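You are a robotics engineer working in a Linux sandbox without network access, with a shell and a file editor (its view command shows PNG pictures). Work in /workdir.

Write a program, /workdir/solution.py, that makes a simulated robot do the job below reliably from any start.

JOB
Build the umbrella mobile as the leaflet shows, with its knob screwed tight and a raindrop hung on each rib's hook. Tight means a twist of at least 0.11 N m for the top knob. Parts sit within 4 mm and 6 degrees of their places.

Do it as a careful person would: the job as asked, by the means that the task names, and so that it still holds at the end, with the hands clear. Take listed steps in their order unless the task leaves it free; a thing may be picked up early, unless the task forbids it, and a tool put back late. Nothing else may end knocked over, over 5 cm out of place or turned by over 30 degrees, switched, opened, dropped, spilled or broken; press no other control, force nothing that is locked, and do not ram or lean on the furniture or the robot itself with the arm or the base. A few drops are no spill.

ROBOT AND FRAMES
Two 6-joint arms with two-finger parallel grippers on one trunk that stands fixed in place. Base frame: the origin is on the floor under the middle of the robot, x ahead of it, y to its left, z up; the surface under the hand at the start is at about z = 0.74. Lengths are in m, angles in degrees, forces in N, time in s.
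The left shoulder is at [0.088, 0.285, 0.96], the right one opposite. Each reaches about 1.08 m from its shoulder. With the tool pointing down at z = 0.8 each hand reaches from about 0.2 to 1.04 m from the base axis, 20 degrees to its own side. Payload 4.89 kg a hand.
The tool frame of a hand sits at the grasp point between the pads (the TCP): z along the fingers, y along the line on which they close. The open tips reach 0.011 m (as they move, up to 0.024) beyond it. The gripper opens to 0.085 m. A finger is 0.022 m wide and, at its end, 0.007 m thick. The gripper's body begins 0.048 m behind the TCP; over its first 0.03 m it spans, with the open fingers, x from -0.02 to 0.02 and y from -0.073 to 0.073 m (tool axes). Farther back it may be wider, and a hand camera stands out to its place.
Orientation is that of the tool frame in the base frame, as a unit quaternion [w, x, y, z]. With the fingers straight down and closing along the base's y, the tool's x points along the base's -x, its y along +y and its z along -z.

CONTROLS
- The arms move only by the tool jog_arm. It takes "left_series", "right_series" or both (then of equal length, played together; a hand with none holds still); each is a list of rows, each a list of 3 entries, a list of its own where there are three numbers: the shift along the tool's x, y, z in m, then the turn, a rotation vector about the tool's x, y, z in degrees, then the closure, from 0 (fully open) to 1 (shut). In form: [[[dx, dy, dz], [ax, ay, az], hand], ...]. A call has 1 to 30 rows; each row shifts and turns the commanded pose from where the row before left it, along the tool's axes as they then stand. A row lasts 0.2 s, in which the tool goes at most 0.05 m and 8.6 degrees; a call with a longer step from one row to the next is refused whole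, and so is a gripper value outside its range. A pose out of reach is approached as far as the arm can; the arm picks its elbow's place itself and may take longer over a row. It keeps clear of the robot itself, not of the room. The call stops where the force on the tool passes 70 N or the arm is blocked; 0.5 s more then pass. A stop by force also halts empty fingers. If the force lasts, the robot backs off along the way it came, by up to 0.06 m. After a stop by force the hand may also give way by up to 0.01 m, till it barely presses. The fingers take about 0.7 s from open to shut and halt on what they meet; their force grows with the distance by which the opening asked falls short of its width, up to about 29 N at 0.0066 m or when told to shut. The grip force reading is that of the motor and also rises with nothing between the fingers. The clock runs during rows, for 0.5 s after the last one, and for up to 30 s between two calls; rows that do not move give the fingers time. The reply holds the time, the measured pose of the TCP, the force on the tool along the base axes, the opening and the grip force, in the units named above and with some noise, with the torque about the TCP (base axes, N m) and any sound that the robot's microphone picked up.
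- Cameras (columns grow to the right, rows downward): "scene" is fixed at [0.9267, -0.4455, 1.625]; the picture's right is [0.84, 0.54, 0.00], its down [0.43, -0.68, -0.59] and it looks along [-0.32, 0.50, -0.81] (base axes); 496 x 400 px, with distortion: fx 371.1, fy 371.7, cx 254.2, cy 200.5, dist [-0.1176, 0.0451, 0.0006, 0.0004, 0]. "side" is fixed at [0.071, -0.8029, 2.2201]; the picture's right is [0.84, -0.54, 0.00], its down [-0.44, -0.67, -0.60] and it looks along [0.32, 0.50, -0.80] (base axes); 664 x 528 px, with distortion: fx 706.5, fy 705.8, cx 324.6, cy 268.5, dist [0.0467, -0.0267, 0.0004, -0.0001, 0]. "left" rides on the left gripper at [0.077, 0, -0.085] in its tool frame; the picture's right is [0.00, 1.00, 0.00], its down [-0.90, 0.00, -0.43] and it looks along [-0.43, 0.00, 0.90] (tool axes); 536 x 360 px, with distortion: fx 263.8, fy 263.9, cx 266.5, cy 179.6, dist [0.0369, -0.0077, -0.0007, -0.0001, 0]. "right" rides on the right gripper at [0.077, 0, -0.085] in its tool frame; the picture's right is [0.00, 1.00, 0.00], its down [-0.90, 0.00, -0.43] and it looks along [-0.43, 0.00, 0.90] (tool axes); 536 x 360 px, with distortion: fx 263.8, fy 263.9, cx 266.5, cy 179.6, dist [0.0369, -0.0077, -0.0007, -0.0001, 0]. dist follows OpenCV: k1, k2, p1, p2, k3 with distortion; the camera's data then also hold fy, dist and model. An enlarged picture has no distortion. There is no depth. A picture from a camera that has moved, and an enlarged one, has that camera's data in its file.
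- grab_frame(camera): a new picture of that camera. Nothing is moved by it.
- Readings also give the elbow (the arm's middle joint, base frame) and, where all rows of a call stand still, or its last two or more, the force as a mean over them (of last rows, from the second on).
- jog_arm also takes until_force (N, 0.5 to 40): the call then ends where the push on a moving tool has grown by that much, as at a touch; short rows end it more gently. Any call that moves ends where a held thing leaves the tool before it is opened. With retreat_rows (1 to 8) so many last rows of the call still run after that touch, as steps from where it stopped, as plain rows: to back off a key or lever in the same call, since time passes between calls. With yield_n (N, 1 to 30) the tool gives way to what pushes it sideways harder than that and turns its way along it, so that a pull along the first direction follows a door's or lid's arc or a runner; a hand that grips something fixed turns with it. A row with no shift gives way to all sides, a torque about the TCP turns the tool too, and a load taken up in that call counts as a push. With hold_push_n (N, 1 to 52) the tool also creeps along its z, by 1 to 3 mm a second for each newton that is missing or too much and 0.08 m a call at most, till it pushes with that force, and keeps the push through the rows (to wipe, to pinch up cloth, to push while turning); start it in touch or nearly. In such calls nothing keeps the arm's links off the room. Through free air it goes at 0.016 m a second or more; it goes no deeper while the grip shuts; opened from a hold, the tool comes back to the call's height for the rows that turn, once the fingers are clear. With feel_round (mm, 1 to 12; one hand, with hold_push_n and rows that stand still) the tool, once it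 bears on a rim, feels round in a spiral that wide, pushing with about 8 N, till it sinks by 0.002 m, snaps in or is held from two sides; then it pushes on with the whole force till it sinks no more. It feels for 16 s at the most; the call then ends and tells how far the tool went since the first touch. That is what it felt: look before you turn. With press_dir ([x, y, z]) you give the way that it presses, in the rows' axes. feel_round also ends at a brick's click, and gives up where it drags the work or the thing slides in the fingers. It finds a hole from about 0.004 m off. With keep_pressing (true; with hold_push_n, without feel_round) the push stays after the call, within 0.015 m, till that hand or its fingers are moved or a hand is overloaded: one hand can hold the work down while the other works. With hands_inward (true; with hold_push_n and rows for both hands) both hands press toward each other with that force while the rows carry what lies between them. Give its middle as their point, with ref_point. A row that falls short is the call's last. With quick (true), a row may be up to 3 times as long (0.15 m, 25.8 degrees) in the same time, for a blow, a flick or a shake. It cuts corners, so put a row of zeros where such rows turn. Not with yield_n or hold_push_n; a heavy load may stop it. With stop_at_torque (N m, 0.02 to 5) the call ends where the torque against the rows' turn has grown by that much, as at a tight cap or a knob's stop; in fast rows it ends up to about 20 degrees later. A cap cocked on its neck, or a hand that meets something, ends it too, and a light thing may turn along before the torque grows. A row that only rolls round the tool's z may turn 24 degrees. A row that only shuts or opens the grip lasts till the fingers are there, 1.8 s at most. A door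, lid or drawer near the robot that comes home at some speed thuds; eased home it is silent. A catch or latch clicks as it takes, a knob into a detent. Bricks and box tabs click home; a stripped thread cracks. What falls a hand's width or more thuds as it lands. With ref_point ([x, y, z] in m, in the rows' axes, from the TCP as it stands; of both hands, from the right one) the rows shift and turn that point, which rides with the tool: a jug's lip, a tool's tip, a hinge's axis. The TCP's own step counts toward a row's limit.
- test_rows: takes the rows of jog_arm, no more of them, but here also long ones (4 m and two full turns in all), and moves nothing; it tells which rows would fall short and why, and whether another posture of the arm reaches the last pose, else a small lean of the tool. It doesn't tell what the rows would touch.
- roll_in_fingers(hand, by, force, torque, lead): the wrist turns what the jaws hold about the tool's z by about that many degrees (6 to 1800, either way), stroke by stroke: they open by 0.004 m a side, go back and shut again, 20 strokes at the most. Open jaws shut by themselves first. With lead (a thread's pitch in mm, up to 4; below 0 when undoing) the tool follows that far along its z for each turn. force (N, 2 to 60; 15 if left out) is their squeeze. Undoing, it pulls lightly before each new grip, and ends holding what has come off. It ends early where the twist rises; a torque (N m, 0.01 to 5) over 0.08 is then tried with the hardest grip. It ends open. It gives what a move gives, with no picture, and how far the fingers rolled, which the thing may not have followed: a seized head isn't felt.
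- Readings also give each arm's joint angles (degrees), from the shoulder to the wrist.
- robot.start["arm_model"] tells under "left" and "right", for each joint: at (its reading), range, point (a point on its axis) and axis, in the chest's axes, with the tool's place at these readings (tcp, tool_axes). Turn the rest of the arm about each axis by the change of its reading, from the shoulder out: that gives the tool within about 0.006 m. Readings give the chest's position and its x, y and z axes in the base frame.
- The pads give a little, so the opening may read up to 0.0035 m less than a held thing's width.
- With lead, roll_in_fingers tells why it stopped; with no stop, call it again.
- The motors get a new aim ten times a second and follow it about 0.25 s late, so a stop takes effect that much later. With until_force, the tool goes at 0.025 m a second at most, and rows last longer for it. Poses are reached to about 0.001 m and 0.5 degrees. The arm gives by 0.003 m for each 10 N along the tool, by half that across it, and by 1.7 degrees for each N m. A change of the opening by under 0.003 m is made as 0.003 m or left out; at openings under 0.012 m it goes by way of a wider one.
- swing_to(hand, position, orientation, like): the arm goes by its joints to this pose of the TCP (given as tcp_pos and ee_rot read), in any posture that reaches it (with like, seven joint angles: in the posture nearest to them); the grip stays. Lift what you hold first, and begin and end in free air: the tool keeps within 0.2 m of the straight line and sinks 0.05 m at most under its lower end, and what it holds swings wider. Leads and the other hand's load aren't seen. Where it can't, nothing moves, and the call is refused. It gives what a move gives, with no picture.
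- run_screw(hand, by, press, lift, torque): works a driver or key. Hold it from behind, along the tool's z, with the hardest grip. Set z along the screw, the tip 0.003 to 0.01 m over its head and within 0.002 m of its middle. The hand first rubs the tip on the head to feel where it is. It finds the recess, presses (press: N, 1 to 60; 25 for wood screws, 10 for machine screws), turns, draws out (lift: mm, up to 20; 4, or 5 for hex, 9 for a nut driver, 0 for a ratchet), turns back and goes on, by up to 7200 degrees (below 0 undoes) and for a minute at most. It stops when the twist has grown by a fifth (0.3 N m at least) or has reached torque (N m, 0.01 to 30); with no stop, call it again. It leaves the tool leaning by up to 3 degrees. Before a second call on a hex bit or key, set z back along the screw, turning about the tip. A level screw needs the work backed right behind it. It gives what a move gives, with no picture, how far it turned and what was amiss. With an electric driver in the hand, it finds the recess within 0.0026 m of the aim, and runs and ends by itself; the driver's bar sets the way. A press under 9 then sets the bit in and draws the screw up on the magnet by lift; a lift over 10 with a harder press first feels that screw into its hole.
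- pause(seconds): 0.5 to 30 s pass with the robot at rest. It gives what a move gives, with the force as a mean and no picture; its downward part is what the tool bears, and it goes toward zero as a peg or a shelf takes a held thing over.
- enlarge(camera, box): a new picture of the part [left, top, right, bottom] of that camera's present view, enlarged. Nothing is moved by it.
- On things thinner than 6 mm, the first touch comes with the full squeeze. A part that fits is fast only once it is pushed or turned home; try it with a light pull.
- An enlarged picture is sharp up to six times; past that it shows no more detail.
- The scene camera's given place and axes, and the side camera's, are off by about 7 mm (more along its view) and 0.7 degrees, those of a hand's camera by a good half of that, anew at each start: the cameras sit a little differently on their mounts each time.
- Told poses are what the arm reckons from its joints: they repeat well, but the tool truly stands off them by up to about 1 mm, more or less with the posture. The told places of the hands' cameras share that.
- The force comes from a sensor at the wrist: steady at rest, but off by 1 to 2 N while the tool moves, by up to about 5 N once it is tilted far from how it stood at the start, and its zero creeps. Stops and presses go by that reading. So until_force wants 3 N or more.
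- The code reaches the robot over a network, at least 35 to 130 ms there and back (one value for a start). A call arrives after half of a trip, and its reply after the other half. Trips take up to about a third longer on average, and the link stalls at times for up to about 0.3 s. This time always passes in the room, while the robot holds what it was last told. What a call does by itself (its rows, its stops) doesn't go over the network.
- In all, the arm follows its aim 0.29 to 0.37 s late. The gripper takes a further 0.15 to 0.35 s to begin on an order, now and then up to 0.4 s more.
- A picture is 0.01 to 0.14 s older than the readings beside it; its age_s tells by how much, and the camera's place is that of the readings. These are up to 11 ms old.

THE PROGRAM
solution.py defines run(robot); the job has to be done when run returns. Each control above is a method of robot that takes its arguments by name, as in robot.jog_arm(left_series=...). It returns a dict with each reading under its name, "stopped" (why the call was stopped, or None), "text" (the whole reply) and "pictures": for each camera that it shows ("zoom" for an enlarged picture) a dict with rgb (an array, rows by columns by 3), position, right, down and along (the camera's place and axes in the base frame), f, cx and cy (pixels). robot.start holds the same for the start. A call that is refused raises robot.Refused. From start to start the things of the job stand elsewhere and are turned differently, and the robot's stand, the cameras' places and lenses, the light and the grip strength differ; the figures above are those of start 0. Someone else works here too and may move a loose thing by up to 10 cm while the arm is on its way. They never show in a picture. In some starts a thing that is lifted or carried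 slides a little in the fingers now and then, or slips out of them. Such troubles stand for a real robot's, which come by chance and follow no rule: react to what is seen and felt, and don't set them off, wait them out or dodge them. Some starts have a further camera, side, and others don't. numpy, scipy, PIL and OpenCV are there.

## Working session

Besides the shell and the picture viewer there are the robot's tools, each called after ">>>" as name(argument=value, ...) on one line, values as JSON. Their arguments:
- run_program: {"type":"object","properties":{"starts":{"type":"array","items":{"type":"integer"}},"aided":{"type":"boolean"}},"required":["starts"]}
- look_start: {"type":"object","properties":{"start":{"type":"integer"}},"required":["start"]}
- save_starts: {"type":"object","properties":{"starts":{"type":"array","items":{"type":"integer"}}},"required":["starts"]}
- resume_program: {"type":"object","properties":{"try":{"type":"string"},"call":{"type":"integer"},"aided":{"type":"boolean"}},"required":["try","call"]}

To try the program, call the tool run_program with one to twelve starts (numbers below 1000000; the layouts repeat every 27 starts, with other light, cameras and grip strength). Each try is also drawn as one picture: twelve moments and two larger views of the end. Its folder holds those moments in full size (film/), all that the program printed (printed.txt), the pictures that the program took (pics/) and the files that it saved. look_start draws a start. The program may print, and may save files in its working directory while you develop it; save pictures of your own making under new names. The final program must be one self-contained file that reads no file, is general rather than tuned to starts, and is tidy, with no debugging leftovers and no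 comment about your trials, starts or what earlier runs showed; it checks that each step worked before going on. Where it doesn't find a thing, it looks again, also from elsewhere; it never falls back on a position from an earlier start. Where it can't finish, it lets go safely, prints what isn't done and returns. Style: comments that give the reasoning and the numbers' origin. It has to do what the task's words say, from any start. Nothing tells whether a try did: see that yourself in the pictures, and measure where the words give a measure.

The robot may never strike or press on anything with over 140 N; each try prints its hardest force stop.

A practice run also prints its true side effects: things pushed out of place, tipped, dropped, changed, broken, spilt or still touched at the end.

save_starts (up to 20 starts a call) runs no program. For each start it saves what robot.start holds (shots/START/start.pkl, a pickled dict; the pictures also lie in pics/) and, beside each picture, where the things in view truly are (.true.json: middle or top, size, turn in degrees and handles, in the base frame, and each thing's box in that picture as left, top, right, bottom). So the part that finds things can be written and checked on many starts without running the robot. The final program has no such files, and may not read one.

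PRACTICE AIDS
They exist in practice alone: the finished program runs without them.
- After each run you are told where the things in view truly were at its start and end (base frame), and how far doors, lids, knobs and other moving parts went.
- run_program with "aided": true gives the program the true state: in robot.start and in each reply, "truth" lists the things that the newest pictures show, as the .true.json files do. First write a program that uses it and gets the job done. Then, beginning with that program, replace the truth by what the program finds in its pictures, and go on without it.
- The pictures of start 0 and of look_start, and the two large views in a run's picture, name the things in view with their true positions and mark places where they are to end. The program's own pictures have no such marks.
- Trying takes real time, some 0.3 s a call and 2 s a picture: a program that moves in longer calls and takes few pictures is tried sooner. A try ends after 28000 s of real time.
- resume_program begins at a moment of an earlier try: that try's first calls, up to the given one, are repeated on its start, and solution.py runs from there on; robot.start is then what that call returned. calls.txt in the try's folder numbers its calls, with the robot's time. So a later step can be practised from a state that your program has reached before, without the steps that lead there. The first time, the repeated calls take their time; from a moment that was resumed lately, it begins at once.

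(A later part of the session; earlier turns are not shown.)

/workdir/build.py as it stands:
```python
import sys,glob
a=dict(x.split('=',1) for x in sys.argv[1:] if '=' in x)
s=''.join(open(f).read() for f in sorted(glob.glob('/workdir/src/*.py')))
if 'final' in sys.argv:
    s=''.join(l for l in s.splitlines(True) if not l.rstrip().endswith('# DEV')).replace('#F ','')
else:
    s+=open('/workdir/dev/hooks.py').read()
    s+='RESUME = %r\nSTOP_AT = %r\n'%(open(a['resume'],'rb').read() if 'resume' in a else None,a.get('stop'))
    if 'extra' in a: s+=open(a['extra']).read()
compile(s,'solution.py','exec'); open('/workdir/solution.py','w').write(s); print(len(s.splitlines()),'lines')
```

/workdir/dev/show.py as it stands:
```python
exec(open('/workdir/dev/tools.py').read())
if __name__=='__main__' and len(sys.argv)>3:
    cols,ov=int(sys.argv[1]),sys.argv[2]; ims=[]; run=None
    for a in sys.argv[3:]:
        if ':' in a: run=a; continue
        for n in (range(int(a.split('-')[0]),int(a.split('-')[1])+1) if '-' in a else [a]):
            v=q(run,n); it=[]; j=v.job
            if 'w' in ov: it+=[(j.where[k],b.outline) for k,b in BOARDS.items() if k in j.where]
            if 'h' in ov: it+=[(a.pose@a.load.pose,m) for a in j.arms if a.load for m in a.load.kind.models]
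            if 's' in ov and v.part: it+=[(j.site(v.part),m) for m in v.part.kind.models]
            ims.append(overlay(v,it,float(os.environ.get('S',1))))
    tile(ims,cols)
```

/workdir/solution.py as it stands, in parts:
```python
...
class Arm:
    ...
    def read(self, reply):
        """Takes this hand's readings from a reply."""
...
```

```bash
cd /workdir && cat src/60_job.py
```

```text
# ---------------------------------------------------------------------------
# The job.
# ---------------------------------------------------------------------------

TRIES = 12          # of one step; getting a fallen part upright again can take several
TIGHT = 0.17        # N m: half as much again as the job asks, for the noise in the wrist's reading


class Job(Bench):
    """The handling: every step checks its outcome, and raises Trouble if that is not as it should be."""

    # -- Getting ready ----------------------------------------------------------

    def survey(self):
        """Finds rack, tray and base, and brings both arms and their cameras into one frame."""
        self.find(self.left, "rack")
        self.find(self.right, "tray")
        self.park(self.right)
        self.find(self.left, "base")
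        self.draw_base_near()
        self.right.shift_frame(np.eye(4))
        base = self.calibrate(self.left)
        self.note("base", base)
        self.watch(self.left)
        # The arms reckon their places about a millimetre apart; the right one is put in the left one's frame.
        apart = place(base) - place(self.calibrate(self.right))
        if np.linalg.norm(apart) > 5 * MM:
            raise Trouble("the base was not where it had been")
        self.right.shift_frame(shift(*apart))
        self.table = base[2, 3] - BOARDS["base"].height * MM
        # With the cameras' mounts known, tray and rack are found to a millimetre or two.
        for arm, name in ((self.right, "tray"), (self.left, "rack")):
            self.find(arm, name, anew=True)

    def draw_base_near(self):
        """Sets the base nearer if the hands could not reach all round the finished mobile."""
        def within_reach(p, spare=0.0):
            # The hands go up to 0.135 m from the mast at 0.17 m over the base, and need room to watch it.
            return abs(p[1]) + spare < 0.08 and all(
                arm.reaches(upright(p + [*(0.135 + spare) * unit(p[:2] - arm.shoulder[:2]), 0.17], 0) @ DOWN)
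                for arm in self.arms)

        def leeway(p):
            """How far (mm) the base would be from tray and rack."""
            rim = carry(shift(*p - now) @ self.where["base"], BASE_TOP.points)
            outside = [np.abs(carry(inv(self.where[name]), rim)[:, :2]) / MM - BOARDS[name].corners.max(0)
                       for name in ("tray", "rack")]
            return np.linalg.norm(np.maximum(np.concatenate(outside), 0), axis=1).min()

        now = place(self.where["base"])
        if within_reach(now) or self.built(MAST):
            return
        spots = [now + [x, y, 0] for x in np.arange(-0.3, 0.05, 0.01) for y in np.arange(-0.15, 0.15, 0.01)]
        spots = [p for p in spots if within_reach(p, 0.01) and leeway(p) > 6]
        spots = [p for p in spots if min(map(leeway, np.linspace(now, p, 6))) >= min(leeway(now), 6) - 1]
        if not spots:
            return
        goal = min(spots, key=lambda p: np.linalg.norm(p - now) / MM + 3 * max(0, 35 - leeway(p)))
        arm = self.left
        # The collar has twelve flats, 33 mm across; the fingertips stay 2 mm over the base's top.
        grip = min((at(z=25.5) @ turn(z=a) @ DOWN for a in range(15, 360, 30)),
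                   key=lambda T: abs(arm.roll(self.where["base"] @ T)))
        arm.set_fingers(60, now=False)
        arm.travel(raised(self.where["base"] @ grip, 70), self.high)
        self.follow(arm, "base", rough=True)
        grip, way = self.where["base"] @ grip, shift(*goal - place(self.where["base"]))
        arm.feel(grip, 6, 5)
        arm.set_fingers(0)
        log("collar", arm.width, place(way))  # DEV
        try:
            if abs(arm.width - 33) > 3:
                raise Trouble("the base's collar is not between the fingers")
            # Its weight of 10 N takes up 3 mm of the lift.
            if arm.jog(arm.line(grip, raised(grip, 7), 4) + arm.line(raised(grip, 7), way @ raised(grip, 7), 12)):
                raise Trouble("the base does not move")
            arm.feel(way @ raised(grip, -1), 9, 1.5)
        finally:
            arm.set_fingers(60)
        self.note("base", way @ self.where["base"])
        arm.withdraw(self.high)

    # -- Choosing a grip --------------------------------------------------------

    def awkwardness(self, arm, T, at_base):
        """Grows as the wrist nears its stop, and as knuckles or camera near the mast or the ribs."""
        posts = [(pose, 8) for part, pose in self.standing() if part.kind is MAST and part.state == "stored"]
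        if self.built(MAST) and not at_base:
            posts.append((self.where["base"], 122 if self.built(RIB) else 32))
        cost = (arm.roll(T) / 165) ** 2 + 100 * (abs(arm.roll(T)) > 165) + 50 * (not arm.reaches(raised(T, 30)))
        for post, radius in posts:
            for x, y, size in ((0, 50, 25), (0, -50, 25), (77, 0, 32)):
                space = np.linalg.norm((place(T @ at(x, y)) - place(post))[:2]) / MM - size - radius
                cost += max(0, (40 - space) / 15) ** 2
        return cost

    def best_site(self, arm, part, grip):
        """Of the turns in which the part fits its site, the easiest from this grip: cost and site."""
        sites = [part.site @ turn(z=a) for a in range(0, 360, part.kind.period)]
        # A rib is best held with the camera on the hub's side, where it keeps over the mobile.
        extra = 3 * (part.kind is RIB and grip[0, 0] > 0)
        costs = [extra + self.awkwardness(arm, self.where[part.frame] @ site @ grip, True) for site in sites]
        return min(costs), sites[np.argmin(costs)]

    def cost_to_go(self, arm, part, grip, width):
        """What is left to do from a grip: building the part in, or one pass to the other hand, or two."""
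        if workable(part.kind, grip):
            return min(self.best_site(arm, part, grip)[0], 10)
        return 5 + min([cost for cost, _, _ in passes(part.kind, grip, width, thorough=False)], default=5)

    # -- Taking a part ----------------------------------------------------------

    def take(self, arm, part, pose, width, play):
        """Shuts the fingers on the part, which is at this pose, and checks them for its width."""
        # Fingers that miss swing on forward, so they are sent only as far as the full squeeze needs.
        opened, least = arm.width, max(0.9 * width - 3.5, 2.5)
        arm.set_fingers(least - 4 if width > 20 else 0)
        log("gripped", part, arm.width, width, arm.force)  # DEV
        if not least < arm.width < 1.1 * width + 2:
            arm.set_fingers(opened)
            return False
        arm.set_fingers(0, now=False)
        # The pads centre the part between them, and square a flat one to themselves.
        held = inv(arm.pose) @ pose
        if workable(part.kind, inv(held)):
            held = at(y=-carry(held, part.kind.solid.mean(0))[1] / MM) @ held
        if part.kind.flat and abs(held[1, 1]) > 0.7:
            pivot = np.array([0, 0, 0.015])
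            normal = held[:3, 1] * np.sign(held[1, 1])
            held = about(pivot, turn(*np.degrees(np.cross(normal, (0, 1, 0))))) @ held
            held[1, 3] = 0
        arm.load, part.state, part.pose, part.play = part, "held", held, play
        return True

    def lift(self, arm, unloaded):
        """Lifts a part out of its place. No part weighs 1 N; with 3 N more than unloaded, its holder hangs on it."""
        start, part = arm.aim, arm.load
        arm.back_out()
        log("lifted", unloaded[2] - arm.force[2])  # DEV
        if unloaded[2] - arm.force[2] > 3:
            arm.feel(start, 12)
            arm.let_go("lost")
            arm.set_fingers(opening_for(arm.width))
            raise Trouble(f"the {part} is stuck")

    def pick(self, part):
        """Takes a part from its place in the tray or the rack, with the hand on that side."""
        arm, kind = self.right if part.holder == "tray" else self.left, part.kind
        self.watch(self.other(arm))
        # Only the mast is so tall that the tool may have to lean to reach it.
        grip = min((grip for grip in kind.grips if kind is MAST or grip[2, 2] < -0.999),
                   key=lambda grip: self.awkwardness(arm, self.store(part) @ grip, False)
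                   + self.best_site(arm, part, grip)[0] + 200 * (1 + grip[2, 2]))
        arm.set_fingers(min(kind.width + 17, 85), now=False)
        arm.travel(raised(self.store(part) @ grip, 70), self.high)
        self.follow(arm, part.holder)
        store = self.store(part)
        arm.trim(raised(store @ grip, 45))
        unloaded = arm.force
        blocked = arm.feel(shift(*place(arm.aim) - place(arm.pose)) @ store @ grip, 6, 5)
        if blocked or not self.take(arm, part, store, kind.width, (4, 0, 4, 0, 1 if kind is KNOB else 4, 0)):
            part.state, part.pose = "lost", store
            raise Trouble(f"the {part} is not in its place in the {part.holder}")
        self.lift(arm, unloaded)
        # Ducks and splashes need not pass over anything tall, so they stay low, where a fall does least harm.
        arm.rise(self.table + LOW if kind in (DUCK, SPLASH) else self.high)

    def approach(self, arm, goal, opening, beyond):
        """Along the fingers to the goal, the last 4 cm by feel. Returns whether they touched, and the force before."""
        arm.set_fingers(opening, now=False)
        arm.travel(run_up(goal), self.high)
        arm.exit = [place(run_up(goal)) - place(goal @ at(z=-40))]
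        arm.trim(goal @ at(z=-40))
        unloaded = arm.force
        return arm.feel(shift(*place(arm.aim) - place(arm.pose)) @ goal @ at(z=beyond), 4, 1.5), unloaded

    def hand_for(self, options, point, frame=LEVEL):
        """The hand on the point's side, or the other if it can come to none of the options; and those left to it.

        Each option has a tool pose, in the given frame, in its second place.
        """
        furniture = self.furniture()
        for arm in self.arms if point[1] > 0 else self.arms[::-1]:
            self.park(self.other(arm))
            within = [option for option in options if self.approachable(arm, frame @ option[1], furniture)]
            if within or not options:
                break
        return arm, within

    def gather(self, part):
        """Takes a part up however it lies, by the best pinch that the things round it allow."""
        kind, pose = part.kind, part.pose
        middle = carry(pose, kind.solid.mean(0))
        obstacles = self.obstacles(middle)
        arm, options = self.hand_for(pinches(kind, -pose[2, :3], carry(inv(pose), obstacles)), middle, pose)
        # A little chance in the costs makes a second try differ from a first that has failed.
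        options = [(cost + self.rng.uniform(0, 0.8 * part.misses) + (arm.roll(pose @ grip) / 165) ** 2, grip, width)
                   for cost, grip, width in options]
        part.state, part.misses = "lost", part.misses + 1
        if not options or part.misses % 3 == 0:
            self.push(carry(pose, kind.solid), obstacles)
            raise Trouble(f"there was no getting hold of the {part} where it lay")
        cost, grip, width = min(sorted(options, key=lambda option: option[0])[:60],
                                key=lambda option: option[0] + self.cost_to_go(arm, part, *option[1:]))
        log("gather", part, arm.name, len(options), cost, width, as_nudge(grip), workable(kind, grip))  # DEV
        # What the part lies on is felt for, and the tips then keep 0.5 mm over it as they swing shut.
        goal, swing = pose @ grip, fingertips(width) - fingertips(opening_for(width))
        beyond = 0 if workable(kind, grip) and kind.flat else swing + 2.5
        touched, unloaded = self.approach(arm, goal, opening_for(width), beyond)
        short = swing - as_nudge(inv(goal) @ arm.pose)[2]
        log("reached", touched, short, arm.force)  # DEV
        if touched and short > 4:
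            raise Trouble(f"the fingers met something on their way to the {part}")
        if touched or beyond:
            arm.move(arm.aim @ at(z=-swing - 0.5 if touched else -swing))
        if not self.take(arm, part, pose, width, (4, 1, 3, 5, 6, 6)):
            raise Trouble(f"the fingers missed the {part}")
        from_mast = (middle - place(self.where["top"])) * (1, 1, 0)
        if not self.built(RIB) or np.linalg.norm(from_mast) > 0.15 or middle[2] > self.site(self.built(RIB)[0])[2, 3]:
            arm.exit = None
        elif middle[2] > self.table + 0.08:
            arm.exit = [(0, 0, 0.007), 0.035 * unit(from_mast)]             # off a hook
        else:
            arm.exit = [(0, 0, 0.014), place(run_up(goal)) - place(goal)]   # out from under the ribs
        self.lift(arm, unloaded)
        arm.rise(self.high)
        part.misses = 0

    def push(self, solid, obstacles):
        """Pushes a part toward more room, though not toward the table's edge or out of reach."""
        middle, nearest = solid.mean(0), self.furniture()[:, 0].min()
        options = sorted((option for option in pushes(solid, obstacles, self.rng)
                          if min(nearest, middle[0]) <= middle[0] + option[2][0] <= max(0.85, middle[0])),
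                         key=lambda option: option[0] + self.rng.uniform(0, 0.2 * self.attempt))
        arm, options = self.hand_for(options[:1500], middle)
        for _, goal, way in options:
            if self.free(arm, shift(*way) @ goal):
                log("push", arm.name, len(options), _, as_nudge(goal @ at(z=24.5) @ DOWN), way * 1000)  # DEV
                touched = self.approach(arm, goal, 0, 2)[0]
                arm.move(arm.aim @ at(z=-0.8 if touched else -2))
                # A part slides with well under 1 N; at 3 N it has met something.
                arm.feel(shift(*way) @ arm.aim, 3, 4)
                log("pushed", touched, (place(arm.pose) - place(goal)) * 1000, arm.force)  # DEV
                return

    def present(self, arm, part, by_faces):
        """Shows the part in the fingers to the cameras. Returns their views, the watching hand's first.

        The hand stands with its own camera over the mast, turned as near to how it will build the part in
        as leaves that open to the watching hand. This looks at the back of a finger where the part reaches
        well beyond the pads and may swing between them, else through the gap between the fingers.
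        """
        watcher, grip = self.other(arm), inv(part.pose)
        roll = arm.roll(self.where[part.frame] @ self.best_site(arm, part, grip)[1] @ grip)
        self.watch(watcher)
        shows = []
        for yaw in (90, 270) if by_faces or part.kind is MAST else (0, 180):
            tcp = place(upright(place(at_height(self.where["base"], self.high)), yaw - 80 * watcher.side) @ at(77))
            shows.append(upright(tcp, yaw + bearing(tcp - place(watcher.pose @ CAMERA))) @ DOWN)
        self.bring(arm, min(shows, key=lambda T: abs(arm.roll(T) - roll) + 999 * (abs(arm.roll(T)) > 165)))
        self.watch(watcher, arm.aim[2, 3])
< truncated lines 263-357 >
....pose, part.kind.solid), [(0, 0, fingertips(0) * MM)]])[:, 2].min()
        hand = gripper_points(arm.width)[::10]
        for spot in spots[np.argsort(-space)]:
            goals = [upright([*spot, self.table - lowest], yaw) @ held for yaw in range(0, 360, 30)]
            goals = [T for T in goals if self.approachable(arm, T, furniture)]
            if goals:
                break
        else:
            raise Trouble(f"there is no room to lay down the {part}")
        goal = max(goals, key=lambda T: cdist(carry(T, hand), furniture[::20]).min() - abs(arm.roll(T)) / 10000)
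        log("put down", place(goal) * 1000, as_nudge(lean)[3:], space.max())  # DEV
        arm.travel(raised(goal, 45), self.high)
        arm.feel(raised(goal, -10), 4, 1.5)
        arm.move(raised(arm.aim, 1.5))
        arm.let_go("lost")
        arm.set_fingers(min(arm.width + 20, 85))
        arm.withdraw(self.high)

    def find_bore(self, arm):
        """The way, in the tool's axes, that the bore of the knob in the fingers faces.

        It is sought from four sides between the pads, as a dark spot in a ring of the knob's
        colour. Where it shows from none, a pad covers it.
        """
        watcher, middle = self.other(arm), shift(*carry(arm.load.pose, KNOB.solid.mean(0)))
        point = np.array([0.5, 0.08 * arm.side, self.high + 0.08])
        # The bore's mouth is rounded, and its dark part begins 9 mm from the knob's middle.
        frames = Rotation.random(3000, random_state=self.rng).as_matrix()
        ways, marks = frames[:, :, 2], stack((ngon(4, 1.8), 9), (ngon(12, 6), 9)) * MM @ frames.transpose(0, 2, 1)
        darkness = np.zeros(len(ways))
        for hand, yaw, pitch in ((arm, 0, 0), (watcher, -90, 45), (watcher, 90, 20), (watcher, 90, -65)):
            arm.travel(upright(point, -yaw * arm.side) @ DOWN @ turn(y=pitch) @ inv(middle), self.high)
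            watcher.travel(sighting(point, 0.28, 90 * arm.side, 5), self.high)
            view = hand.look(point[None], 25)
            T, _ = refit([view], [BALL], arm.pose @ middle, (2, 2, 2, 0, 0, 0), (6, 4))
            colours = view.under(view.rgb, carry(T, marks))
            light, facing = tint(colours)[..., 2], ways @ unit(carry(inv(T), place(view.pose))) > 0.5
            ringed = GREEN.member(colours[:, 4:]).mean(1) > 0.8
            here = (light[:, 4:].min(1) - light[:, :4].mean(1)) * facing * ringed
            log("bore?", hand.name, yaw, pitch, _, unit(carry(inv(T), place(view.pose))), here.max(), ways[here.argmax()])  # DEV
            darkness = np.maximum(darkness, here)
        self.park(arm)
        # The bore shows darker by a quarter or more than all that is round it; nothing else on the knob does.
        spot = (darkness > max(0.6 * darkness.max(), 0.25)) & (ways @ ways[darkness.argmax()] > 0.9)
        return unit(ways[spot].mean(0)) if spot.any() else np.array([0.0, 1.0, 0.0])

    def right_knob(self, arm, knob):
        """Makes sure that a gathered knob is held bore downward; else sets it down nearer to upright.

        It is too small for two hands at once. Let go within 25 degrees of upright, it rocks back on its underside.
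        """
        way, middle = self.find_bore(arm), KNOB.solid.mean(0)
        log("bore", way, -knob.pose[:3, 2])  # DEV
        if workable(KNOB, inv(knob.pose)) and -knob.pose[:3, 2] @ way > np.cos(np.radians(16)):
            knob.play = (4, 0, 4, 0, 1, 0)
            return
        knob.pose = framed(carry(knob.pose, middle), np.cross(way, self.rng.normal(size=3)), -way) @ shift(*-middle)
        # The hand may lean by 45 degrees before its camera nears the table, and sideways by 25 before a finger does.
        pitch, roll = np.degrees([np.arctan2(way[0], way[2]), np.arcsin(way[1])]) * (abs(way[1]) < 0.9)
        self.put_down(arm, turn(x=np.clip(roll, -25, 25)) @ turn(y=-np.clip(pitch, -45, 45)))
        log("left", knob.pose[:3, 2])  # DEV
        if knob.pose[2, 2] > np.cos(np.radians(25)):
            knob.pose = upright(carry(knob.pose, middle) - middle, 0)
        raise Trouble("the knob was not held bore downward")

    # -- Building it in ---------------------------------------------------------

    def seat(self, arm, part, site):
        """Lowers the part by feel till it is home. Where it meets the rim, it tries round about."""
        kind, goal = part.kind, site @ inv(part.pose)
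        # The openings are bevelled and about 1.7 mm wider than what goes in, so steps of 1.1 mm find them.
        ring = [(x, y, 0, 0, 0, 0) for x, y in ((1.1, 0), (-1.1, 0), (0, 1.1), (0, -1.1))]
        tries = [np.zeros(6)] + ring
        if part.jams:
            tries += [(0, 0, 0, 0, 0, a) for a in (8, -8, 16, -16, 23, -23, 30) if kind in (MAST, HUB)]
            tries += [(x, y, 0, 0, 0, 0) for x, y in ngon(8, 2.2)]
        # The knob comes to rest on the thread's first turn, 4.5 mm short of its seat; on the rod's tip it is 8 mm.
        home, height = 6 if kind is KNOB else min(kind.depth, 18) / 3, kind.depth + 18
        for offset in tries:
            aim = site @ nudge(offset) @ inv(part.pose)
            arm.trim(raised(aim, height), place(part.pose))
            for force in (6, 12):
                touched = arm.feel(at_height(arm.aim, goal[2, 3] - 9 * MM), force)
                short = (arm.pose[2, 3] - goal[2, 3]) / MM
                log("felt", part, force, offset, touched, as_nudge(inv(goal) @ arm.pose)[:3] * (1, 1, -1), arm.force)  # DEV
                if not 2.2 < short < kind.depth / 2 or kind is KNOB:
                    break
            if not touched or short > kind.depth + 5:
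                break
            if short < home:
                return
            height = min(short + 8, kind.depth + 3)
            arm.move(raised(arm.aim, height - short))
        self.jammed(arm, part)

    def jammed(self, arm, part):
        """Ends the step. The part may not sit in the fingers as it seems to, so now and then it is gripped anew."""
        part.jams += 1
        if part.jams % 3 == 0:
            arm.withdraw(self.high)
            self.put_down(arm)
        raise Trouble(f"the {part} did not go home")

    def insert(self, arm, part):
        """Measures where the part is to go, just before it goes there, and seats it."""
        kind, grip = part.kind, inv(part.pose)
        site = self.best_site(arm, part, grip)[1]
        if part.frame == "top" and kind is not HUB:
            self.sight_top(arm)
            arm.move(at_height(self.where["top"] @ site @ grip, self.high))
        else:
            over = raised(self.where["base"] @ site @ grip, kind.depth + 36)
            self.bring(arm, over)
            arm.move(over)
            self.follow(arm, "base")
        site = self.where[part.frame] @ site
        self.seat(arm, part, site)
        # The knob stays in the fingers for turning if they are in line with its axis.
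        if kind is not KNOB or np.any(np.abs(as_nudge(inv(DOWN) @ grip)[:2]) > 2) or grip[2, 2] > -0.997:
            arm.let_go("placed")
            arm.set_fingers(kind.width + 10)
            arm.withdraw(self.high)

    def hang(self, arm, part):
        """Threads the drop's hole over the hook's lip from outside, and sets it down on the hook."""
        grip = inv(part.pose)
        site = self.best_site(arm, part, grip)[1]
        rib = self.site(part) @ inv(ON_HOOK)
        out = rib[:3, 0] * 22 * MM
        arm.travel(shift(*out) @ raised(self.where["top"] @ site @ grip, 75), self.high)
        arm.feel(raised(arm.aim, -68), 4, 5)
        # The mast leans anew with every drop. From this near, the rib's size in one picture tells its distance too.
        new, share = refit([arm.look(carry(rib, RIB.solid))], RIB.models, rib, (2, 2, 2, 0.5, 2, 3))
        log("rib", as_nudge(inv(rib) @ new), share.ravel())  # DEV
        if share.min() < 0.35:
            self.moved(arm, "base")
        goal = shift(*place(new @ at(*HOOK)) - place(rib @ at(*HOOK))) @ self.where["top"] @ site @ grip
        # Lifted by 7 mm, the hole clears the lip by 3 mm all round. Where the two meet, it tries round about.
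        for aside, up in [(0, 0), *ngon(6, 2.5, 90)]:
            aim = shift(*rib[:3, 1] * aside * MM) @ raised(goal, 7 + up)
            arm.trim(shift(*out) @ aim)
            arm.exit = [1.3 * out]
            if not arm.feel(aim, 3):
                break
            log("hook met", aside, up)  # DEV
        else:
            self.jammed(arm, part)
        arm.exit = None
        arm.move(raised(aim, -6.2), stride=3)
        arm.let_go("placed")
        arm.set_fingers(10)
        arm.withdraw(self.high)

    def tighten(self, arm, knob):
        """Screws the knob down till the twist is reached, then sets the mast straight again."""
        if arm.load:
            arm.let_go("placed")
        else:
            self.watch(self.other(arm))
            arm.set_fingers(opening_for(KNOB.width), now=False)
            arm.travel(at_height(upright(place(self.site(knob)), 0) @ DOWN @ at(-77), self.high), self.high)
            self.sight_top(arm)
            goal = min((self.site(knob) @ at(z=4) @ grip for grip in KNOB.grips if grip[2, 2] < -0.999),
                       key=lambda T: abs(arm.roll(T)))
            arm.move(at_height(goal, self.high))
            arm.trim(raised(goal, 35))
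            if arm.feel(goal, 5):
                raise Trouble("the fingers met something over the knob")
        # The thread's pitch is 1 mm, and a call makes about three turns of the six that are needed.
        for _ in range(5):
            reply = self.robot.roll_in_fingers(hand=arm.name, by=1800, force=20, torque=TIGHT, lead=1.0)
            arm.read(reply)
            arm.aim, arm.closure = arm.pose, 1 - arm.width / 85
            log("rolled", reply["text"][-100:], (arm.pose[2, 3] - self.site(knob)[2, 3]) / MM)  # DEV
            if reply["stopped"]:
                break
        if "torque asked for" not in (reply["stopped"] or ""):
            knob.state, knob.pose = "loose", raised(self.site(knob), 5)
            raise Trouble(f"the knob has not come tight ({reply['stopped'] or 'it keeps turning'})")
        # Tightening turns the mast through the play of its socket. Turning it back takes next to no
        # twist; the move ends at under half of the knob's, so that the knob cannot come loose.
        for again in (True, True, False):
            self.sight_top(arm)
            off = np.abs(as_nudge(inv(self.where["base"]) @ self.where["top"])[3:])
            if not again or np.all(off < (0.4, 0.4, 1.2)):
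                break
            back = self.where["base"] @ inv(self.where["top"])
            arm.set_fingers(0)
            arm.jog(arm.line(arm.aim, back @ arm.aim, 0.5), stop_at_torque=0.4 * TIGHT)
            arm.set_fingers(opening_for(KNOB.width))
        arm.withdraw(self.high)

    def mount(self, part):
        """Takes a part from whatever state it is in to being built in and seen there."""
        if part.state == "lost":
            self.locate(part)
        if part.state == "stored":
            self.pick(part)
        elif part.state == "loose":
            self.gather(part)
            if part.kind is KNOB:
                self.right_knob(self.left if self.left.load else self.right, part)
        arm = self.right if part.holder == "tray" else self.left
        if part.state == "held":
            for _ in range(4):
                arm = self.left if self.left.load else self.right
                self.inspect(arm, part)
                if workable(part.kind, inv(part.pose)) and self.best_site(arm, part, inv(part.pose))[0] < 100:
                    break
                if part.kind is KNOB:
                    self.put_down(arm)
                    raise Trouble("the knob has slid in the fingers")
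                self.hand_over(arm, part)
            else:
                raise Trouble(f"the {part} is still not held the right way up")
            if part.kind is DROP:
                self.hang(arm, part)
            else:
                self.insert(arm, part)
        if part.state != "built":
            self.watch(self.other(arm))
            if part.kind is KNOB:
                self.tighten(arm, part)
            self.confirm(arm, part)

    def persist(self, step, *parts, patience=TRIES):
        """Runs a step, and after any trouble backs both hands off and runs it again.

        Once the patience has run out, a part that is astray is left for later.
        """
        self.attempt = 0
        while self.attempt < TRIES:
            try:
                # One hand may be in the other's way, so they take turns at going first, and at length part widely.
                for arm in self.arms[::(-1) ** self.attempt]:
                    arm.withdraw(self.high)
                    if self.attempt > 2:
                        self.park(arm)
                if self.attempt >= patience and parts[0].state == "lost":
                    return None
                return step(*parts)
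            except (Trouble, self.robot.Refused) as trouble:
                print(f"Trouble: {trouble}.")
                log("TROUBLE", trouble)  # DEV
                self.attempt += 4 if isinstance(trouble, Unseen) else 1
        raise Trouble("one step has failed again and again")

    def build(self):
        """Goes through the leaflet's steps in their order."""
        if not self.where:  # DEV
            self.persist(self.survey)  # DEV
        #F self.persist(self.survey)
        # A part that has fallen among its fellows is easier to see and to get at once they are gone.
        for group in [list(group) for _, group in groupby(self.parts, lambda part: part.kind.name)]:
            for patience in (3, TRIES):
                for part in group:
                    if part.state != "built":
                        checkpoint(self, part)  # DEV
                        self.persist(self.mount, part, patience=patience)
        # What the knob does not clamp could have been knocked since, so it is looked at once more.
        for part in self.built(DROP) + self.built(DUCK) + self.built(SPLASH):
            part.state = "placed"
            checkpoint(self, part)  # DEV
            self.persist(self.mount, part)

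    def finish(self):
        """Lays down whatever is still held and takes both hands away."""
        for arm in self.arms:
            if arm.load:
                self.put_down(arm)
        for arm in self.arms:
            self.park(arm)


def run(robot):
    """Builds the mobile as far as it can be built, takes the hands away and says what is left."""
    job = Job(robot)
    restore(job)  # DEV
    for step in (job.build, lambda: job.persist(job.finish)):
        try:
            step()
        except Trouble as trouble:
            print(f"Giving up: {trouble}.")
    missing = [str(part) for part in job.parts if part.state != "built"]
    print("Not built in: " + ", ".join(missing) if missing else "The mobile is built and its knob is tight.")
```

```bash
cd /workdir && sed -n 230,865p runs/038_start41/log.txt | grep -v "^ \|^\[" | grep -i "TROUBLE\|push\|gather\|STOPPED\|located\|found\|reached\|HEARD" | cut -c1-230
```

```text
c480 p108 t1106 STOPPED jog_arm stopped in row 11 (left hand): the held thing left the tool; the commanded pose is now the measured one
c480 p108 t1106 HEARD heard: thudstopped in row 11 (left hand): the held thing le
c480 p108 t1106 TROUBLE the drop 4 has slipped out of the fingers
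c501 p117 t1162 push left 2 9.92 [738.18 114.59 744.42 -11.16  24.64  77.36] [-19.94   1.6    0.  ]
c507 p117 t1187 pushed True [-15.26   1.43   0.27] [ 0.8 -1.2  0.7]
c507 p117 t1187 TROUBLE there was no getting hold of the drop 4 where it lay
c529 p126 t1248 push left 1 8.74 [732.33 114.73 744.41 -10.22  25.23  80.33] [-19.99  -0.68   0.  ]
c535 p126 t1272 pushed True [-10.44  -0.15  -0.01] [ 1.3 -1.5  0.8]
c535 p126 t1272 TROUBLE there was no getting hold of the drop 4 where it lay
c605 p143 t1430 push left 1 12.3 [725.35 126.07 744.08 -25.7   -5.27 -60.64] [-18.09  -8.52   0.  ]
c610 p143 t1453 pushed True [-6.96 -3.44  1.22] [ 0.5 -0.9  2.6]
c610 p143 t1453 TROUBLE there was no getting hold of the drop 4 where it lay
c632 p152 t1509 push left 1 13.3 [ 669.33  125.31  744.67   27.16  -45.67 -108.29] [ 15.19 -13.01   0.  ]
c640 p152 t1539 pushed False [ 8.23 -6.73  1.41] [ 3.2 -1.1  4.2]
c640 p152 t1539 TROUBLE there was no getting hold of the drop 4 where it lay
c662 p161 t1597 push left 1 6.96 [729.23 108.74 743.41 -22.9   10.23 -15.26] [-18.23   8.23   0.  ]
c668 p161 t1620 pushed False [-11.39   5.46   0.48] [ 0.9 -0.9  1.9]
c668 p161 t1620 TROUBLE there was no getting hold of the drop 4 where it lay
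c691 p170 t1682 TROUBLE there was no getting hold of the drop 4 where it lay
c712 p179 t1741 push left 1 6.09 [ 725.73  107.23  744.29  -26.59  -12.34 -108.99] [-18.94   6.41   0.  ]
c718 p179 t1767 pushed True [-18.2    6.96   1.  ] [ 2.4 -1.8  3.4]
c718 p179 t1767 TROUBLE there was no getting hold of the drop 4 where it lay
c742 p188 t1837 gather drop 4 left 1 9.63 66 [  4.36 -18.01  33.07 -85.3  -34.59  34.74] False
c747 p188 t1857 reached True -0.181 [2.6 1.5 1.9]
c749 p188 t1860 STOPPED jog_arm stopped in row 2 (left hand): the force on the tool passed its limit at 70 N (the readings are from after the stop); the commanded pose is now the measured one
c750 p188 t1861 TROUBLE the fingers missed the drop 4
c774 p197 t1926 TROUBLE there was no getting hold of the drop 4 where it lay
```

```bash
cd /workdir && sed -n 785,812p runs/038_start41/log.txt | cut -c1-260; cat src/35_grips.py | sed -n 1,400p | grep -n "def pushes" 
```

```text
c736 p185 t1819    guess -24.7 0.369 [0.01 0.12 0.3 ] [685.09 -26.6  799.34  -9.18 135.51 -57.11]
c736 p185 t1819 locate drop 4 [0.69 0.11 0.77] 0.942 [704.48 122.21 741.69 -57.04 -86.38  87.22]
c742 p188 t1837    guess -62.4 0.4 [0. 0. 0.] [735.25 359.83 774.44   0.     0.   -66.31]
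c742 p188 t1837    guess -59.5 0.469 [0.   0.14 0.  ] [695.16 112.98 868.81  -9.87  -3.45 158.91]
c742 p188 t1837    guess 323 1 [0.98 1.   0.33] [679.97 111.54 742.23 -56.63 -86.2   87.24]
c742 p188 t1837    guess 321 1 [0.98 1.   0.32] [679.97 111.54 742.23 -56.64 -86.2   87.24]
c742 p188 t1837    guess 321 1 [0.98 1.   0.32] [679.97 111.54 742.23 -56.63 -86.21  87.23]
c742 p188 t1837    guess 95 1 [0.33 0.57 0.31] [678.55 112.87 751.29 -99.55 -82.63 103.44]
c742 p188 t1837    guess -52 1 [0.22 0.17 0.12] [679.79 112.26 748.04  57.66 -81.01  -9.33]
c742 p188 t1837    guess -62 1 [0.17 0.24 0.04] [ 684.56  127.92  757.24   -3.04  -26.19 -165.29]
c742 p188 t1837    guess -56 1 [0.04 0.33 0.11] [683.66 122.82 732.16 175.83  20.96  -6.62]
c742 p188 t1837    guess -15 1 [0.37 0.29 0.02] [689.29 120.49 736.22 147.62  32.86  20.29]
c742 p188 t1837    guess -53 1 [0.14 0.03 0.32] [ 677.43  120.62  736.13    6.31 -129.3    11.3 ]
c742 p188 t1837    guess -57 1 [0.1  0.13 0.25] [ 681.38  124.06  734.95 -171.81  -15.84   29.87]
c742 p188 t1837    guess -73 1 [0.16 0.16 0.08] [693.36 114.41 739.78  50.17 150.77  -4.58]
c742 p188 t1837 closer drop 4 [0.68 0.11 0.74] 0.768 [704.5  122.5  742.12 -56.63 -86.2   87.24]
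c742 p188 t1837 gather drop 4 left 1 9.63 66 [  4.36 -18.01  33.07 -85.3  -34.59  34.74] False
c747 p188 t1857 reached True -0.181 [2.6 1.5 1.9]
c749 p188 t1860 STOPPED jog_arm stopped in row 2 (left hand): the force on the tool passed its limit at 70 N (the readings are from after the stop); the commanded pose is now the measured one
c749 p188 t1860 gripped drop 4 52.4 66 [2.03 0.48 1.8 ]
c750 p188 t1861 TROUBLE the fingers missed the drop 4
c755 p189 t1875 find base 0.7 [[0.56]] [0.6719 0.0084 0.7606 yaw -163.10]
c757 p190 t1879 find rack 0.7 [[0.82]] [0.7504 0.2818 0.7461 yaw -66.29]
c757 p190 t1879 wall 0.595
c760 p191 t1886 find tray 0.7 [[0.98]] [0.7896 -0.2792 0.7589 yaw -80.10]
c767 p194 t1902    guess -62.4 0.4 [0. 0. 0.] [735.25 359.83 774.44   0.     0.   -66.31]
c767 p194 t1902    guess -61.6 0.46 [0.03 0.07 0.  ] [697.18 107.59 871.33  -0.87  -4.71 166.52]
c767 p194 t1902    guess 144 1 [0.72 0.72 0.  ] [ 671.05  110.65  741.52  -39.71 -103.55  102.17]
121:def pushes(solid, obstacles, rng):
```

```bash
cd /workdir && python3 dev/show.py 3 - 038:41 110 117 180 188 190 197 && sed -n 865,958p runs/038_start41/log.txt | grep -v guess | cut -c1-200 | head -40
```

```text
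c778 p199 t1936 find rack 0.7 [[0.82]] [0.7505 0.2820 0.7463 yaw -66.28]
c778 p199 t1936 wall 0.595
c781 p200 t1943 find tray 0.7 [[0.99]] [0.7894 -0.2792 0.7590 yaw -80.10]
c789 p203 t1967 locate drop 4 [0.67 0.11 0.77] 0.947 [ 687.79  131.38  741.34  -37.53 -104.67  104.73]
c795 p206 t1982 closer drop 4 [0.67 0.11 0.74] 0.92 [ 687.97  131.57  741.73  -38.68 -104.77  105.37]
c795 p206 t1982 gather drop 4 left 1 11.1 34.9 [  2.19 -23.25  10.96 -63.68  24.12  63.07] False
c799 p206 t2000 reached True 0.741 [ 2.1 -0.3  2. ]
c801 p206 t2004 gripped drop 4 33.1 34.9 [ 1.49 -0.46  3.13]
c802 p206 t2011 lifted 0.32
c807 p208 t2020 inspect drop 4 [-0.41 -0.12 -0.25 -0.71  0.28 -0.45] [0.73 0.67]
c807 p208 t2020 pass drop 4 21 1.1 4 [  0.   0.  71.   0. 180.   0.] -73.9 130
c815 p208 t2045 gripped drop 4 4 4 [ 1.19 -1.54  0.06]
c821 p209 t2062 pad [-0.    0.   -0.04  0.    0.   -0.  ] [[0.13]]
c821 p209 t2062 inspect drop 4 [-0.88 -0.    3.3   0.    2.83 -0.  ] [0.71]
c824 p210 t2070 rib [-1.58 -1.04  0.04 -0.2  -1.02  0.73] [0.8]
c832 p211 t2081 confirm drop 4 left [1.18 0.3 ] [[0.71]] 0.52
c832 p211 t2081 == checkpoint drop 1 placed
c835 p212 t2090 confirm drop 1 left [0.64 0.49] [[0.69]] 0.625
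c835 p212 t2090 == checkpoint drop 2 placed
c836 p213 t2090 confirm drop 2 right [0.8  0.03] [[0.89]] 0.495
c836 p213 t2090 == checkpoint drop 3 placed
c837 p214 t2090 confirm drop 3 right [2.28 0.11] [[0.81]] 0.562
c837 p214 t2090 == checkpoint drop 4 placed
c838 p215 t2090 confirm drop 4 right [1.43 0.81] [[0.03]] 0.786
c840 p216 t2094 confirm drop 4 left [1.28 0.47] [[0.96]] 0.65
c840 p216 t2094 == checkpoint drop 5 placed
c842 p217 t2097 confirm drop 5 left [1.81 0.58] [[0.83]] 0.651
c842 p217 t2097 == checkpoint drop 6 placed
c843 p218 t2097 confirm drop 6 right [0.26 0.37] [[0.87]] 0.534
c843 p218 t2097 == checkpoint duck 1 placed
c845 p219 t2101 confirm duck 1 left [2.4  0.12] [[0.57]] 0.56
c845 p219 t2101 == checkpoint duck 2 placed
c846 p220 t2101 confirm duck 2 left [2.53 0.08] [[0.55]] 0.568
c846 p220 t2101 == checkpoint splash 1 placed
c847 p221 t2101 confirm splash 1 left [2.01 0.02] [[0.5]] 0.646
c847 p221 t2101 == checkpoint splash 2 placed
c848 p222 t2101 confirm splash 2 left [2.31 0.16] [[0.58]] 0.654
c850 p222 t2110 END cpu 144
```

View /workdir/v/a.png

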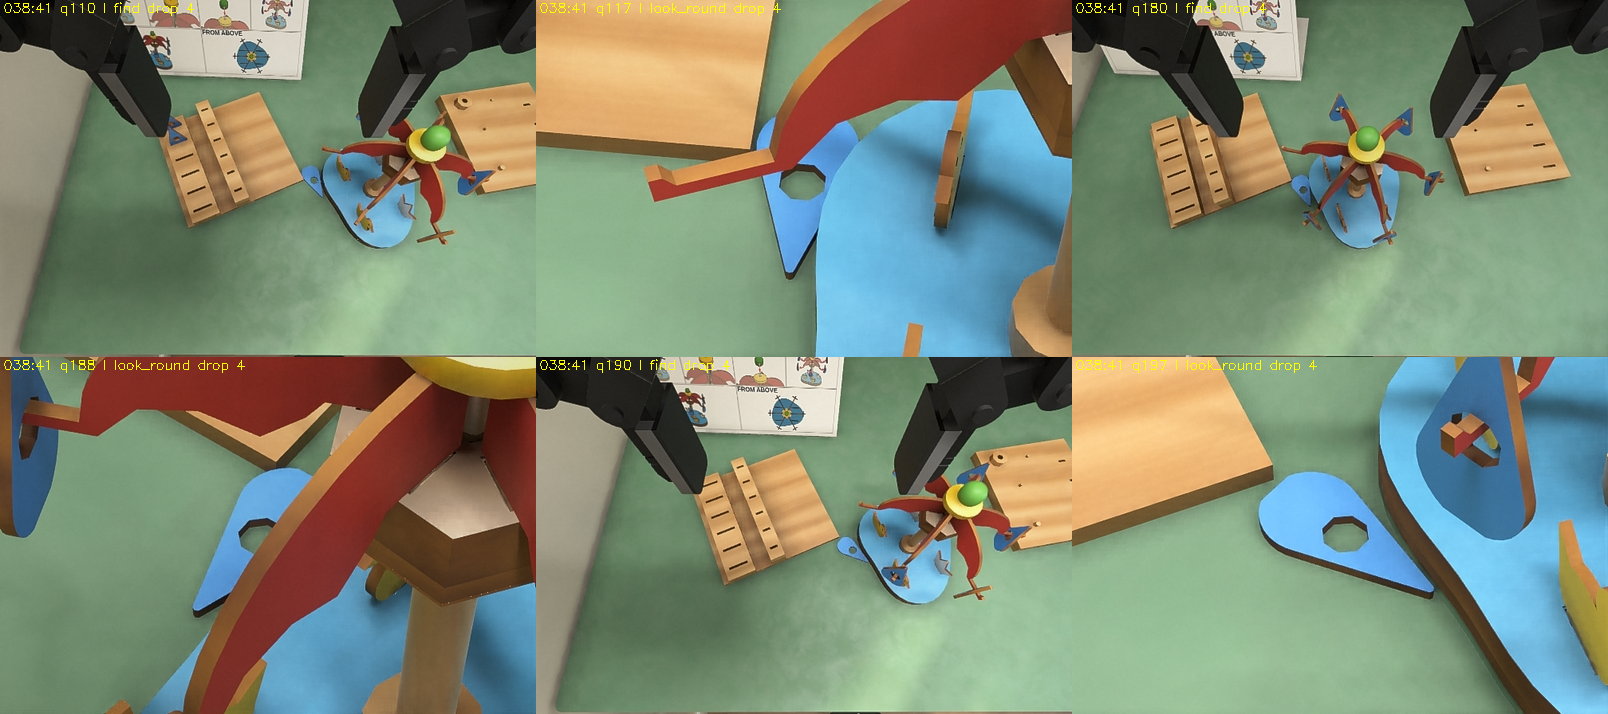

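```bash
cd /workdir && cat src/35_grips.py
```

```text
# ---------------------------------------------------------------------------
# Grips on a part that lies anyhow. Lengths are in mm, in the tool's axes.
# ---------------------------------------------------------------------------

def fingertips(opening):
    """How far the tips reach beyond the TCP: the fingers swing forward as they shut."""
    return np.interp(opening, (0, 25, 44, 56, 85), (24.5, 24.3, 22.3, 20.1, 11))


def opening_for(width):
    """6 mm of room on either side, for what the pictures may be off by."""
    return min(width + 12, 85)


def gripper(shut, opened):
    """Boxes round the gripper as it closes, the same on both sides of y = 0.

    Each is x from, x to, y from, y to, z from, z to, and the margin to be kept beside it.
    """
    tip, inner, outer = fingertips(shut), shut / 2, opened / 2
    return [(-11, 11, inner, outer + 7, tip - 6, tip, 1.5),                  # pad
            (-11, 11, inner, outer + 12, tip - 38, tip - 6, 1.5),            # finger
            (-15, 15, inner, min(outer + 42, 73), -48, tip - 38, 3),         # knuckle
            (-20, 20, 0, 73, -98, -48, 4),                                   # linkage
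            (40, 100, 0, 20, -125, -80, 6),                                  # camera
            (-45, 45, 0, 45, -250, -98, 6)]                                  # body and wrist


def gripper_points(width):
    """Points (m) all over a gripper that holds something this wide, and then lets go of it."""
    half = np.concatenate([prism(box(x1 - x0, y1 - y0, (x0 + x1) / 2, (y0 + y1) / 2), z0, z1, 2 * margin)
                           for x0, x1, y0, y1, z0, z1, margin in gripper(width, width + 8)])
    return np.r_[half, half * [1, -1, 1]]


def pad(side, paint):
    """The pad on this side of a plate, as it shows against the plate's paint. Its corners are rounded."""
    face = mirrored([(7.5, 24.5), (10, 23.5), (11, 21), (11, -5)])
    return Silhouette([(x, side * y, z) for x, z in face for y in (2, 9)], paint, 0.5, behind=True)


def room(points, width, opened=None):
    """How much farther the gripper can go along its z before it meets one of the points.

    Below zero it could not have come this far. A point in a box's margin may pass the box's front
    by 4 mm, so that the surface on which a part lies does not keep a leaning finger off it.
    """
    x, y, z = points[:, 0], np.abs(points[:, 1]), points[:, 2]
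    free = 99.0
    for x0, x1, y0, y1, _, front, margin in gripper(width, opening_for(width) if opened is None else opened):
        beside = np.maximum(np.maximum(x0 - x, x - x1), np.maximum(y0 - y, y - y1))
        near = beside < margin
        free = np.min(z[near] - front + 4 * (beside[near] > 0), initial=free)
    return free


def bite(points, x, tip):
    """Where pads, with their middle at x and their end at tip, close on a body along y.

    Returns the middle, the width and how poor the hold is, from 0 to 1; None if it would not hold.
    The pads have to bear at least 2 mm in from their edges, or on a slope of under 18 degrees,
    and on places that face each other to within 20 degrees: friction covers both with ease.
    """
    inset = np.minimum(11 - np.abs(points[:, 0] - x), tip - points[:, 2])
    under, core = points[inset >= 0, 1], points[inset >= 2]
    if len(core) < 4 or not 3.5 < np.ptp(under) < 70:
        return None
    low, high = core[:, 1].min(), core[:, 1].max()
    a, b = core[core[:, 1] < low + 0.4, ::2], core[core[:, 1] > high - 0.4, ::2]
    skew = np.linalg.norm(np.maximum(np.maximum(a.min(0) - b.max(0), b.min(0) - a.max(0)), 0))
    poor = max(max(under.max() - high, low - under.min()) / 0.65, skew / (0.36 * np.ptp(under)))
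    # A hold on a mere corner can twist; one along 8 mm or more cannot.
    short = 1 - min(np.linalg.norm(np.ptp(a, axis=0)), np.linalg.norm(np.ptp(b, axis=0)), 8) / 8
    return None if poor > 1 else ((low + high) / 2, np.ptp(under), (poor + short) / 2)


def pinches(kind, down, obstacles):
    """Lists (cost, tool pose, width) for grips that come from within 55 degrees of the way down.

    All is in the part's frame. The grips from which it can be built in cost least.
    """
    found, middle = [], kind.solid.mean(0)

    def lean(T):
        return np.degrees(np.arccos(np.clip(T[:3, 2] @ down, -1, 1)))

    for grip in kind.grips:
        short = -room(carry(inv(grip), obstacles) / MM, kind.width) if lean(grip) < 55 else 99
        if short < (6 if kind.flat else 1.5):
            found.append(((lean(grip) / 35) ** 2 + 10 * (1 + grip[2, 2]), grip @ at(z=-max(short, 0)), kind.width))
    # A plate that lies about level is pinched by its edges with both fingertips at the same height:
    # its tilt is known to 3 degrees only, enough for one of them to miss an edge of 4 mm.
    level = kind.flat and abs(down[1]) > np.cos(np.radians(20))
    axes = unit(kind.axes[1:] - np.outer(kind.axes[1:] @ down, down)) if level else kind.axes
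    frames = [framed(middle, axis, down) @ turn(y=pitch)
              for axis in axes if abs(axis @ down) < 0.8 for pitch in range(-45, 46, 15)]
    for F in (F @ turn(z=side) for F in frames if lean(F) < 55 for side in (0, 180)):
        own, rest = carry(inv(F), kind.solid) / MM, carry(inv(F), obstacles) / MM
        for x in np.arange(own[:, 0].min(), own[:, 0].max(), 4):
            depths = own[np.abs(own[:, 0] - x) < 11, 2]
            # The tips go 6 mm past the part's middle, if the palm, 66 mm or more behind them, allows.
            tip = min((depths.min() + depths.max()) / 2 + 6, own[np.abs(own[:, 0] - x) < 22, 2].min() + 62)
            for _ in range(3):
                hold = bite(own, x, tip)
                if hold is None:
                    break
                y, width, poor = hold
                tcp = np.array([x, y, tip - fingertips(width)])
                free = room(rest - tcp, width)
                if free > -0.1:
                    # The knob can only be righted by leaning the hand, so it is best taken from its top's side.
                    cost = 2 + (lean(F) / 35) ** 2 + 2 * poor + (x / 35) ** 2 + 8 * (1 + F[2, 2]) * (kind is KNOB)
                    found.append((cost, F @ at(*tcp), width))
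                    break
                tip += free
    return found


def pushes(solid, obstacles, rng):
    """Lists (cost, tool pose, way in m) for pushing a part along from the side with the shut fingertips.

    All is in the base frame. The less crowded the part is afterwards, the less it costs.
    """
    found, middle, lengths = [], solid.mean(0), np.arange(0, 0.22, 0.01)
    walls = KDTree(obstacles[obstacles[:, 2] > solid[:, 2].min() + 2 * MM])

    def clear(points, T):
        return room(carry(inv(T), points) / MM, 0, 0)

    for heading in np.arange(0, 360, 5) + rng.uniform(0, 5):
        ahead, across = turn(z=heading)[:3, :2].T
        # An open finger needs 25 mm beside the part. Where the crowding grows, the part would run into something.
        ways = lengths[:, None] * ahead
        crowding = np.maximum(1 - walls.query(solid[::10] + ways[:, None])[0] / 0.025, 0).mean(1)
        ways = ways[np.maximum.accumulate(crowding) < crowding[0] + 0.05]
        for aside in rng.choice((solid - middle) @ across, 150 * (len(ways) > 2)):
            lane = solid[np.abs((solid - middle) @ across - aside) < 7 * MM]
            tips = lane[np.argmin(lane @ ahead)] - ahead * rng.uniform(8, 15) * MM + across * rng.normal(0, 4 * MM)
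            # Mostly the hand stands upright and square to its way, which suits a narrow gap.
            lean, leaning = rng.choice((0, 0, 25, 45)), rng.uniform(0, 360)
            yaw = heading + 90 * rng.integers(4) + rng.normal(0, 15)
            T = upright(tips, leaning) @ turn(y=lean) @ turn(z=yaw - leaning) @ DOWN @ at(z=4 - fingertips(0))
            if clear(solid, T) < 0:
                continue
            # The tips come down beside the part, and have to bear on it 2.5 mm deep.
            T = T @ at(z=min(clear(obstacles, T) - 0.5, 0))
            if clear(solid, shift(*0.012 * ahead) @ T) > -2.5:
                continue
            n = len(list(takewhile(lambda way: clear(obstacles, shift(*way) @ T) > 0, ways)))
            # Pushed beside its middle, the part swings round and soon slips off the tips.
            costs = 20 * crowding[:n] + lengths[:n] * (5 + abs(aside) / MM) + lean / 45
            found += [(costs[i], T, ways[i]) for i in range(2, n)]
    return found


def run_up(T):
    """Where the hand begins its way along the fingers to T: above the mobile or well beside it."""
    return T @ at(z=-min(250, 110 / max(np.hypot(T[0, 2], T[1, 2]), 0.1)))


def workable(kind, grip):
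    """Whether the part can be built in from this grip.

    The fingertips may be off a usual grip by about half a pad's length and width, and by 10 degrees.
    """
    tips = np.abs([as_nudge(inv(usual @ at(z=15)) @ grip @ at(z=15) @ at(z=10)) for usual in kind.grips])
    return bool(np.any(np.all(tips < (14, 6, 14.5, 10, 10, 12), axis=1)))


def passes(kind, grip, width, thorough=True):
    """Lists (cost, tool pose, width) for the other hand, while one holds the part by this grip.

    The two tools meet at about a right angle, so that both arms can come from above.
    """
    held_by, z = carry(grip, gripper_points(width)), grip[:3, 2]
    found = [(10 * (1 + usual[2, 2]), usual, kind.width) for usual in kind.grips
             if abs(usual[:3, 2] @ z) < 0.65 and room(carry(inv(usual), held_by) / MM, kind.width) > 2]
    if thorough and not found:
        for a in range(0, 360, 90):
            down = (grip @ turn(z=a))[:3, 0]
            found += [(cost + 2 * T[2, 2], T, w) for cost, T, w in pinches(kind, down, held_by)
                      if abs(T[:3, 2] @ z) < 0.5]
    return found
```

```bash
cd /workdir && python3 build.py final && wc -l solution.py && awk 'length>120' solution.py | wc -l && grep -n "DEV\|log(\|#F\|checkpoint\|restore(\|open(\|pickle\|truth\|start [0-9]\|trial" solution.py; python3 -m pyflakes solution.py 2>/dev/null; python3 -c "import ast;ast.parse(open('solution.py').read());print('ok')"; cp solution.py final_039.py; ls runs | sed 's/.*_start//' | sort -n | uniq | tr '\n' ' '
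```

```text
2140 lines
2140 solution.py
0
180:    r, g, b = np.moveaxis(np.log(rgb + 12.0), -1, 0)
ok
0 1 2 3 4 5 6 7 8 9 10 11 12 13 14 15 16 17 18 19 20 21 22 23 24 25 26 27 28 29 30 31 32 33 34 35 36 37 38 39 40 41 43 44 45 47 50 51 52 53 54 55 57 58 59 61 63 65 81 82 84 86 88 90 108 109 110 112 114 116 117 118 121 135 137 138 139 140 142 143 145 146 147 148 162 163 164 165 166 167 168 169 170 171 172 174 189 190 191 192 193 194 195 196 197 198 199 200 201 202 216 217 218 219 220 222 224 225 226 227 228 229 
```

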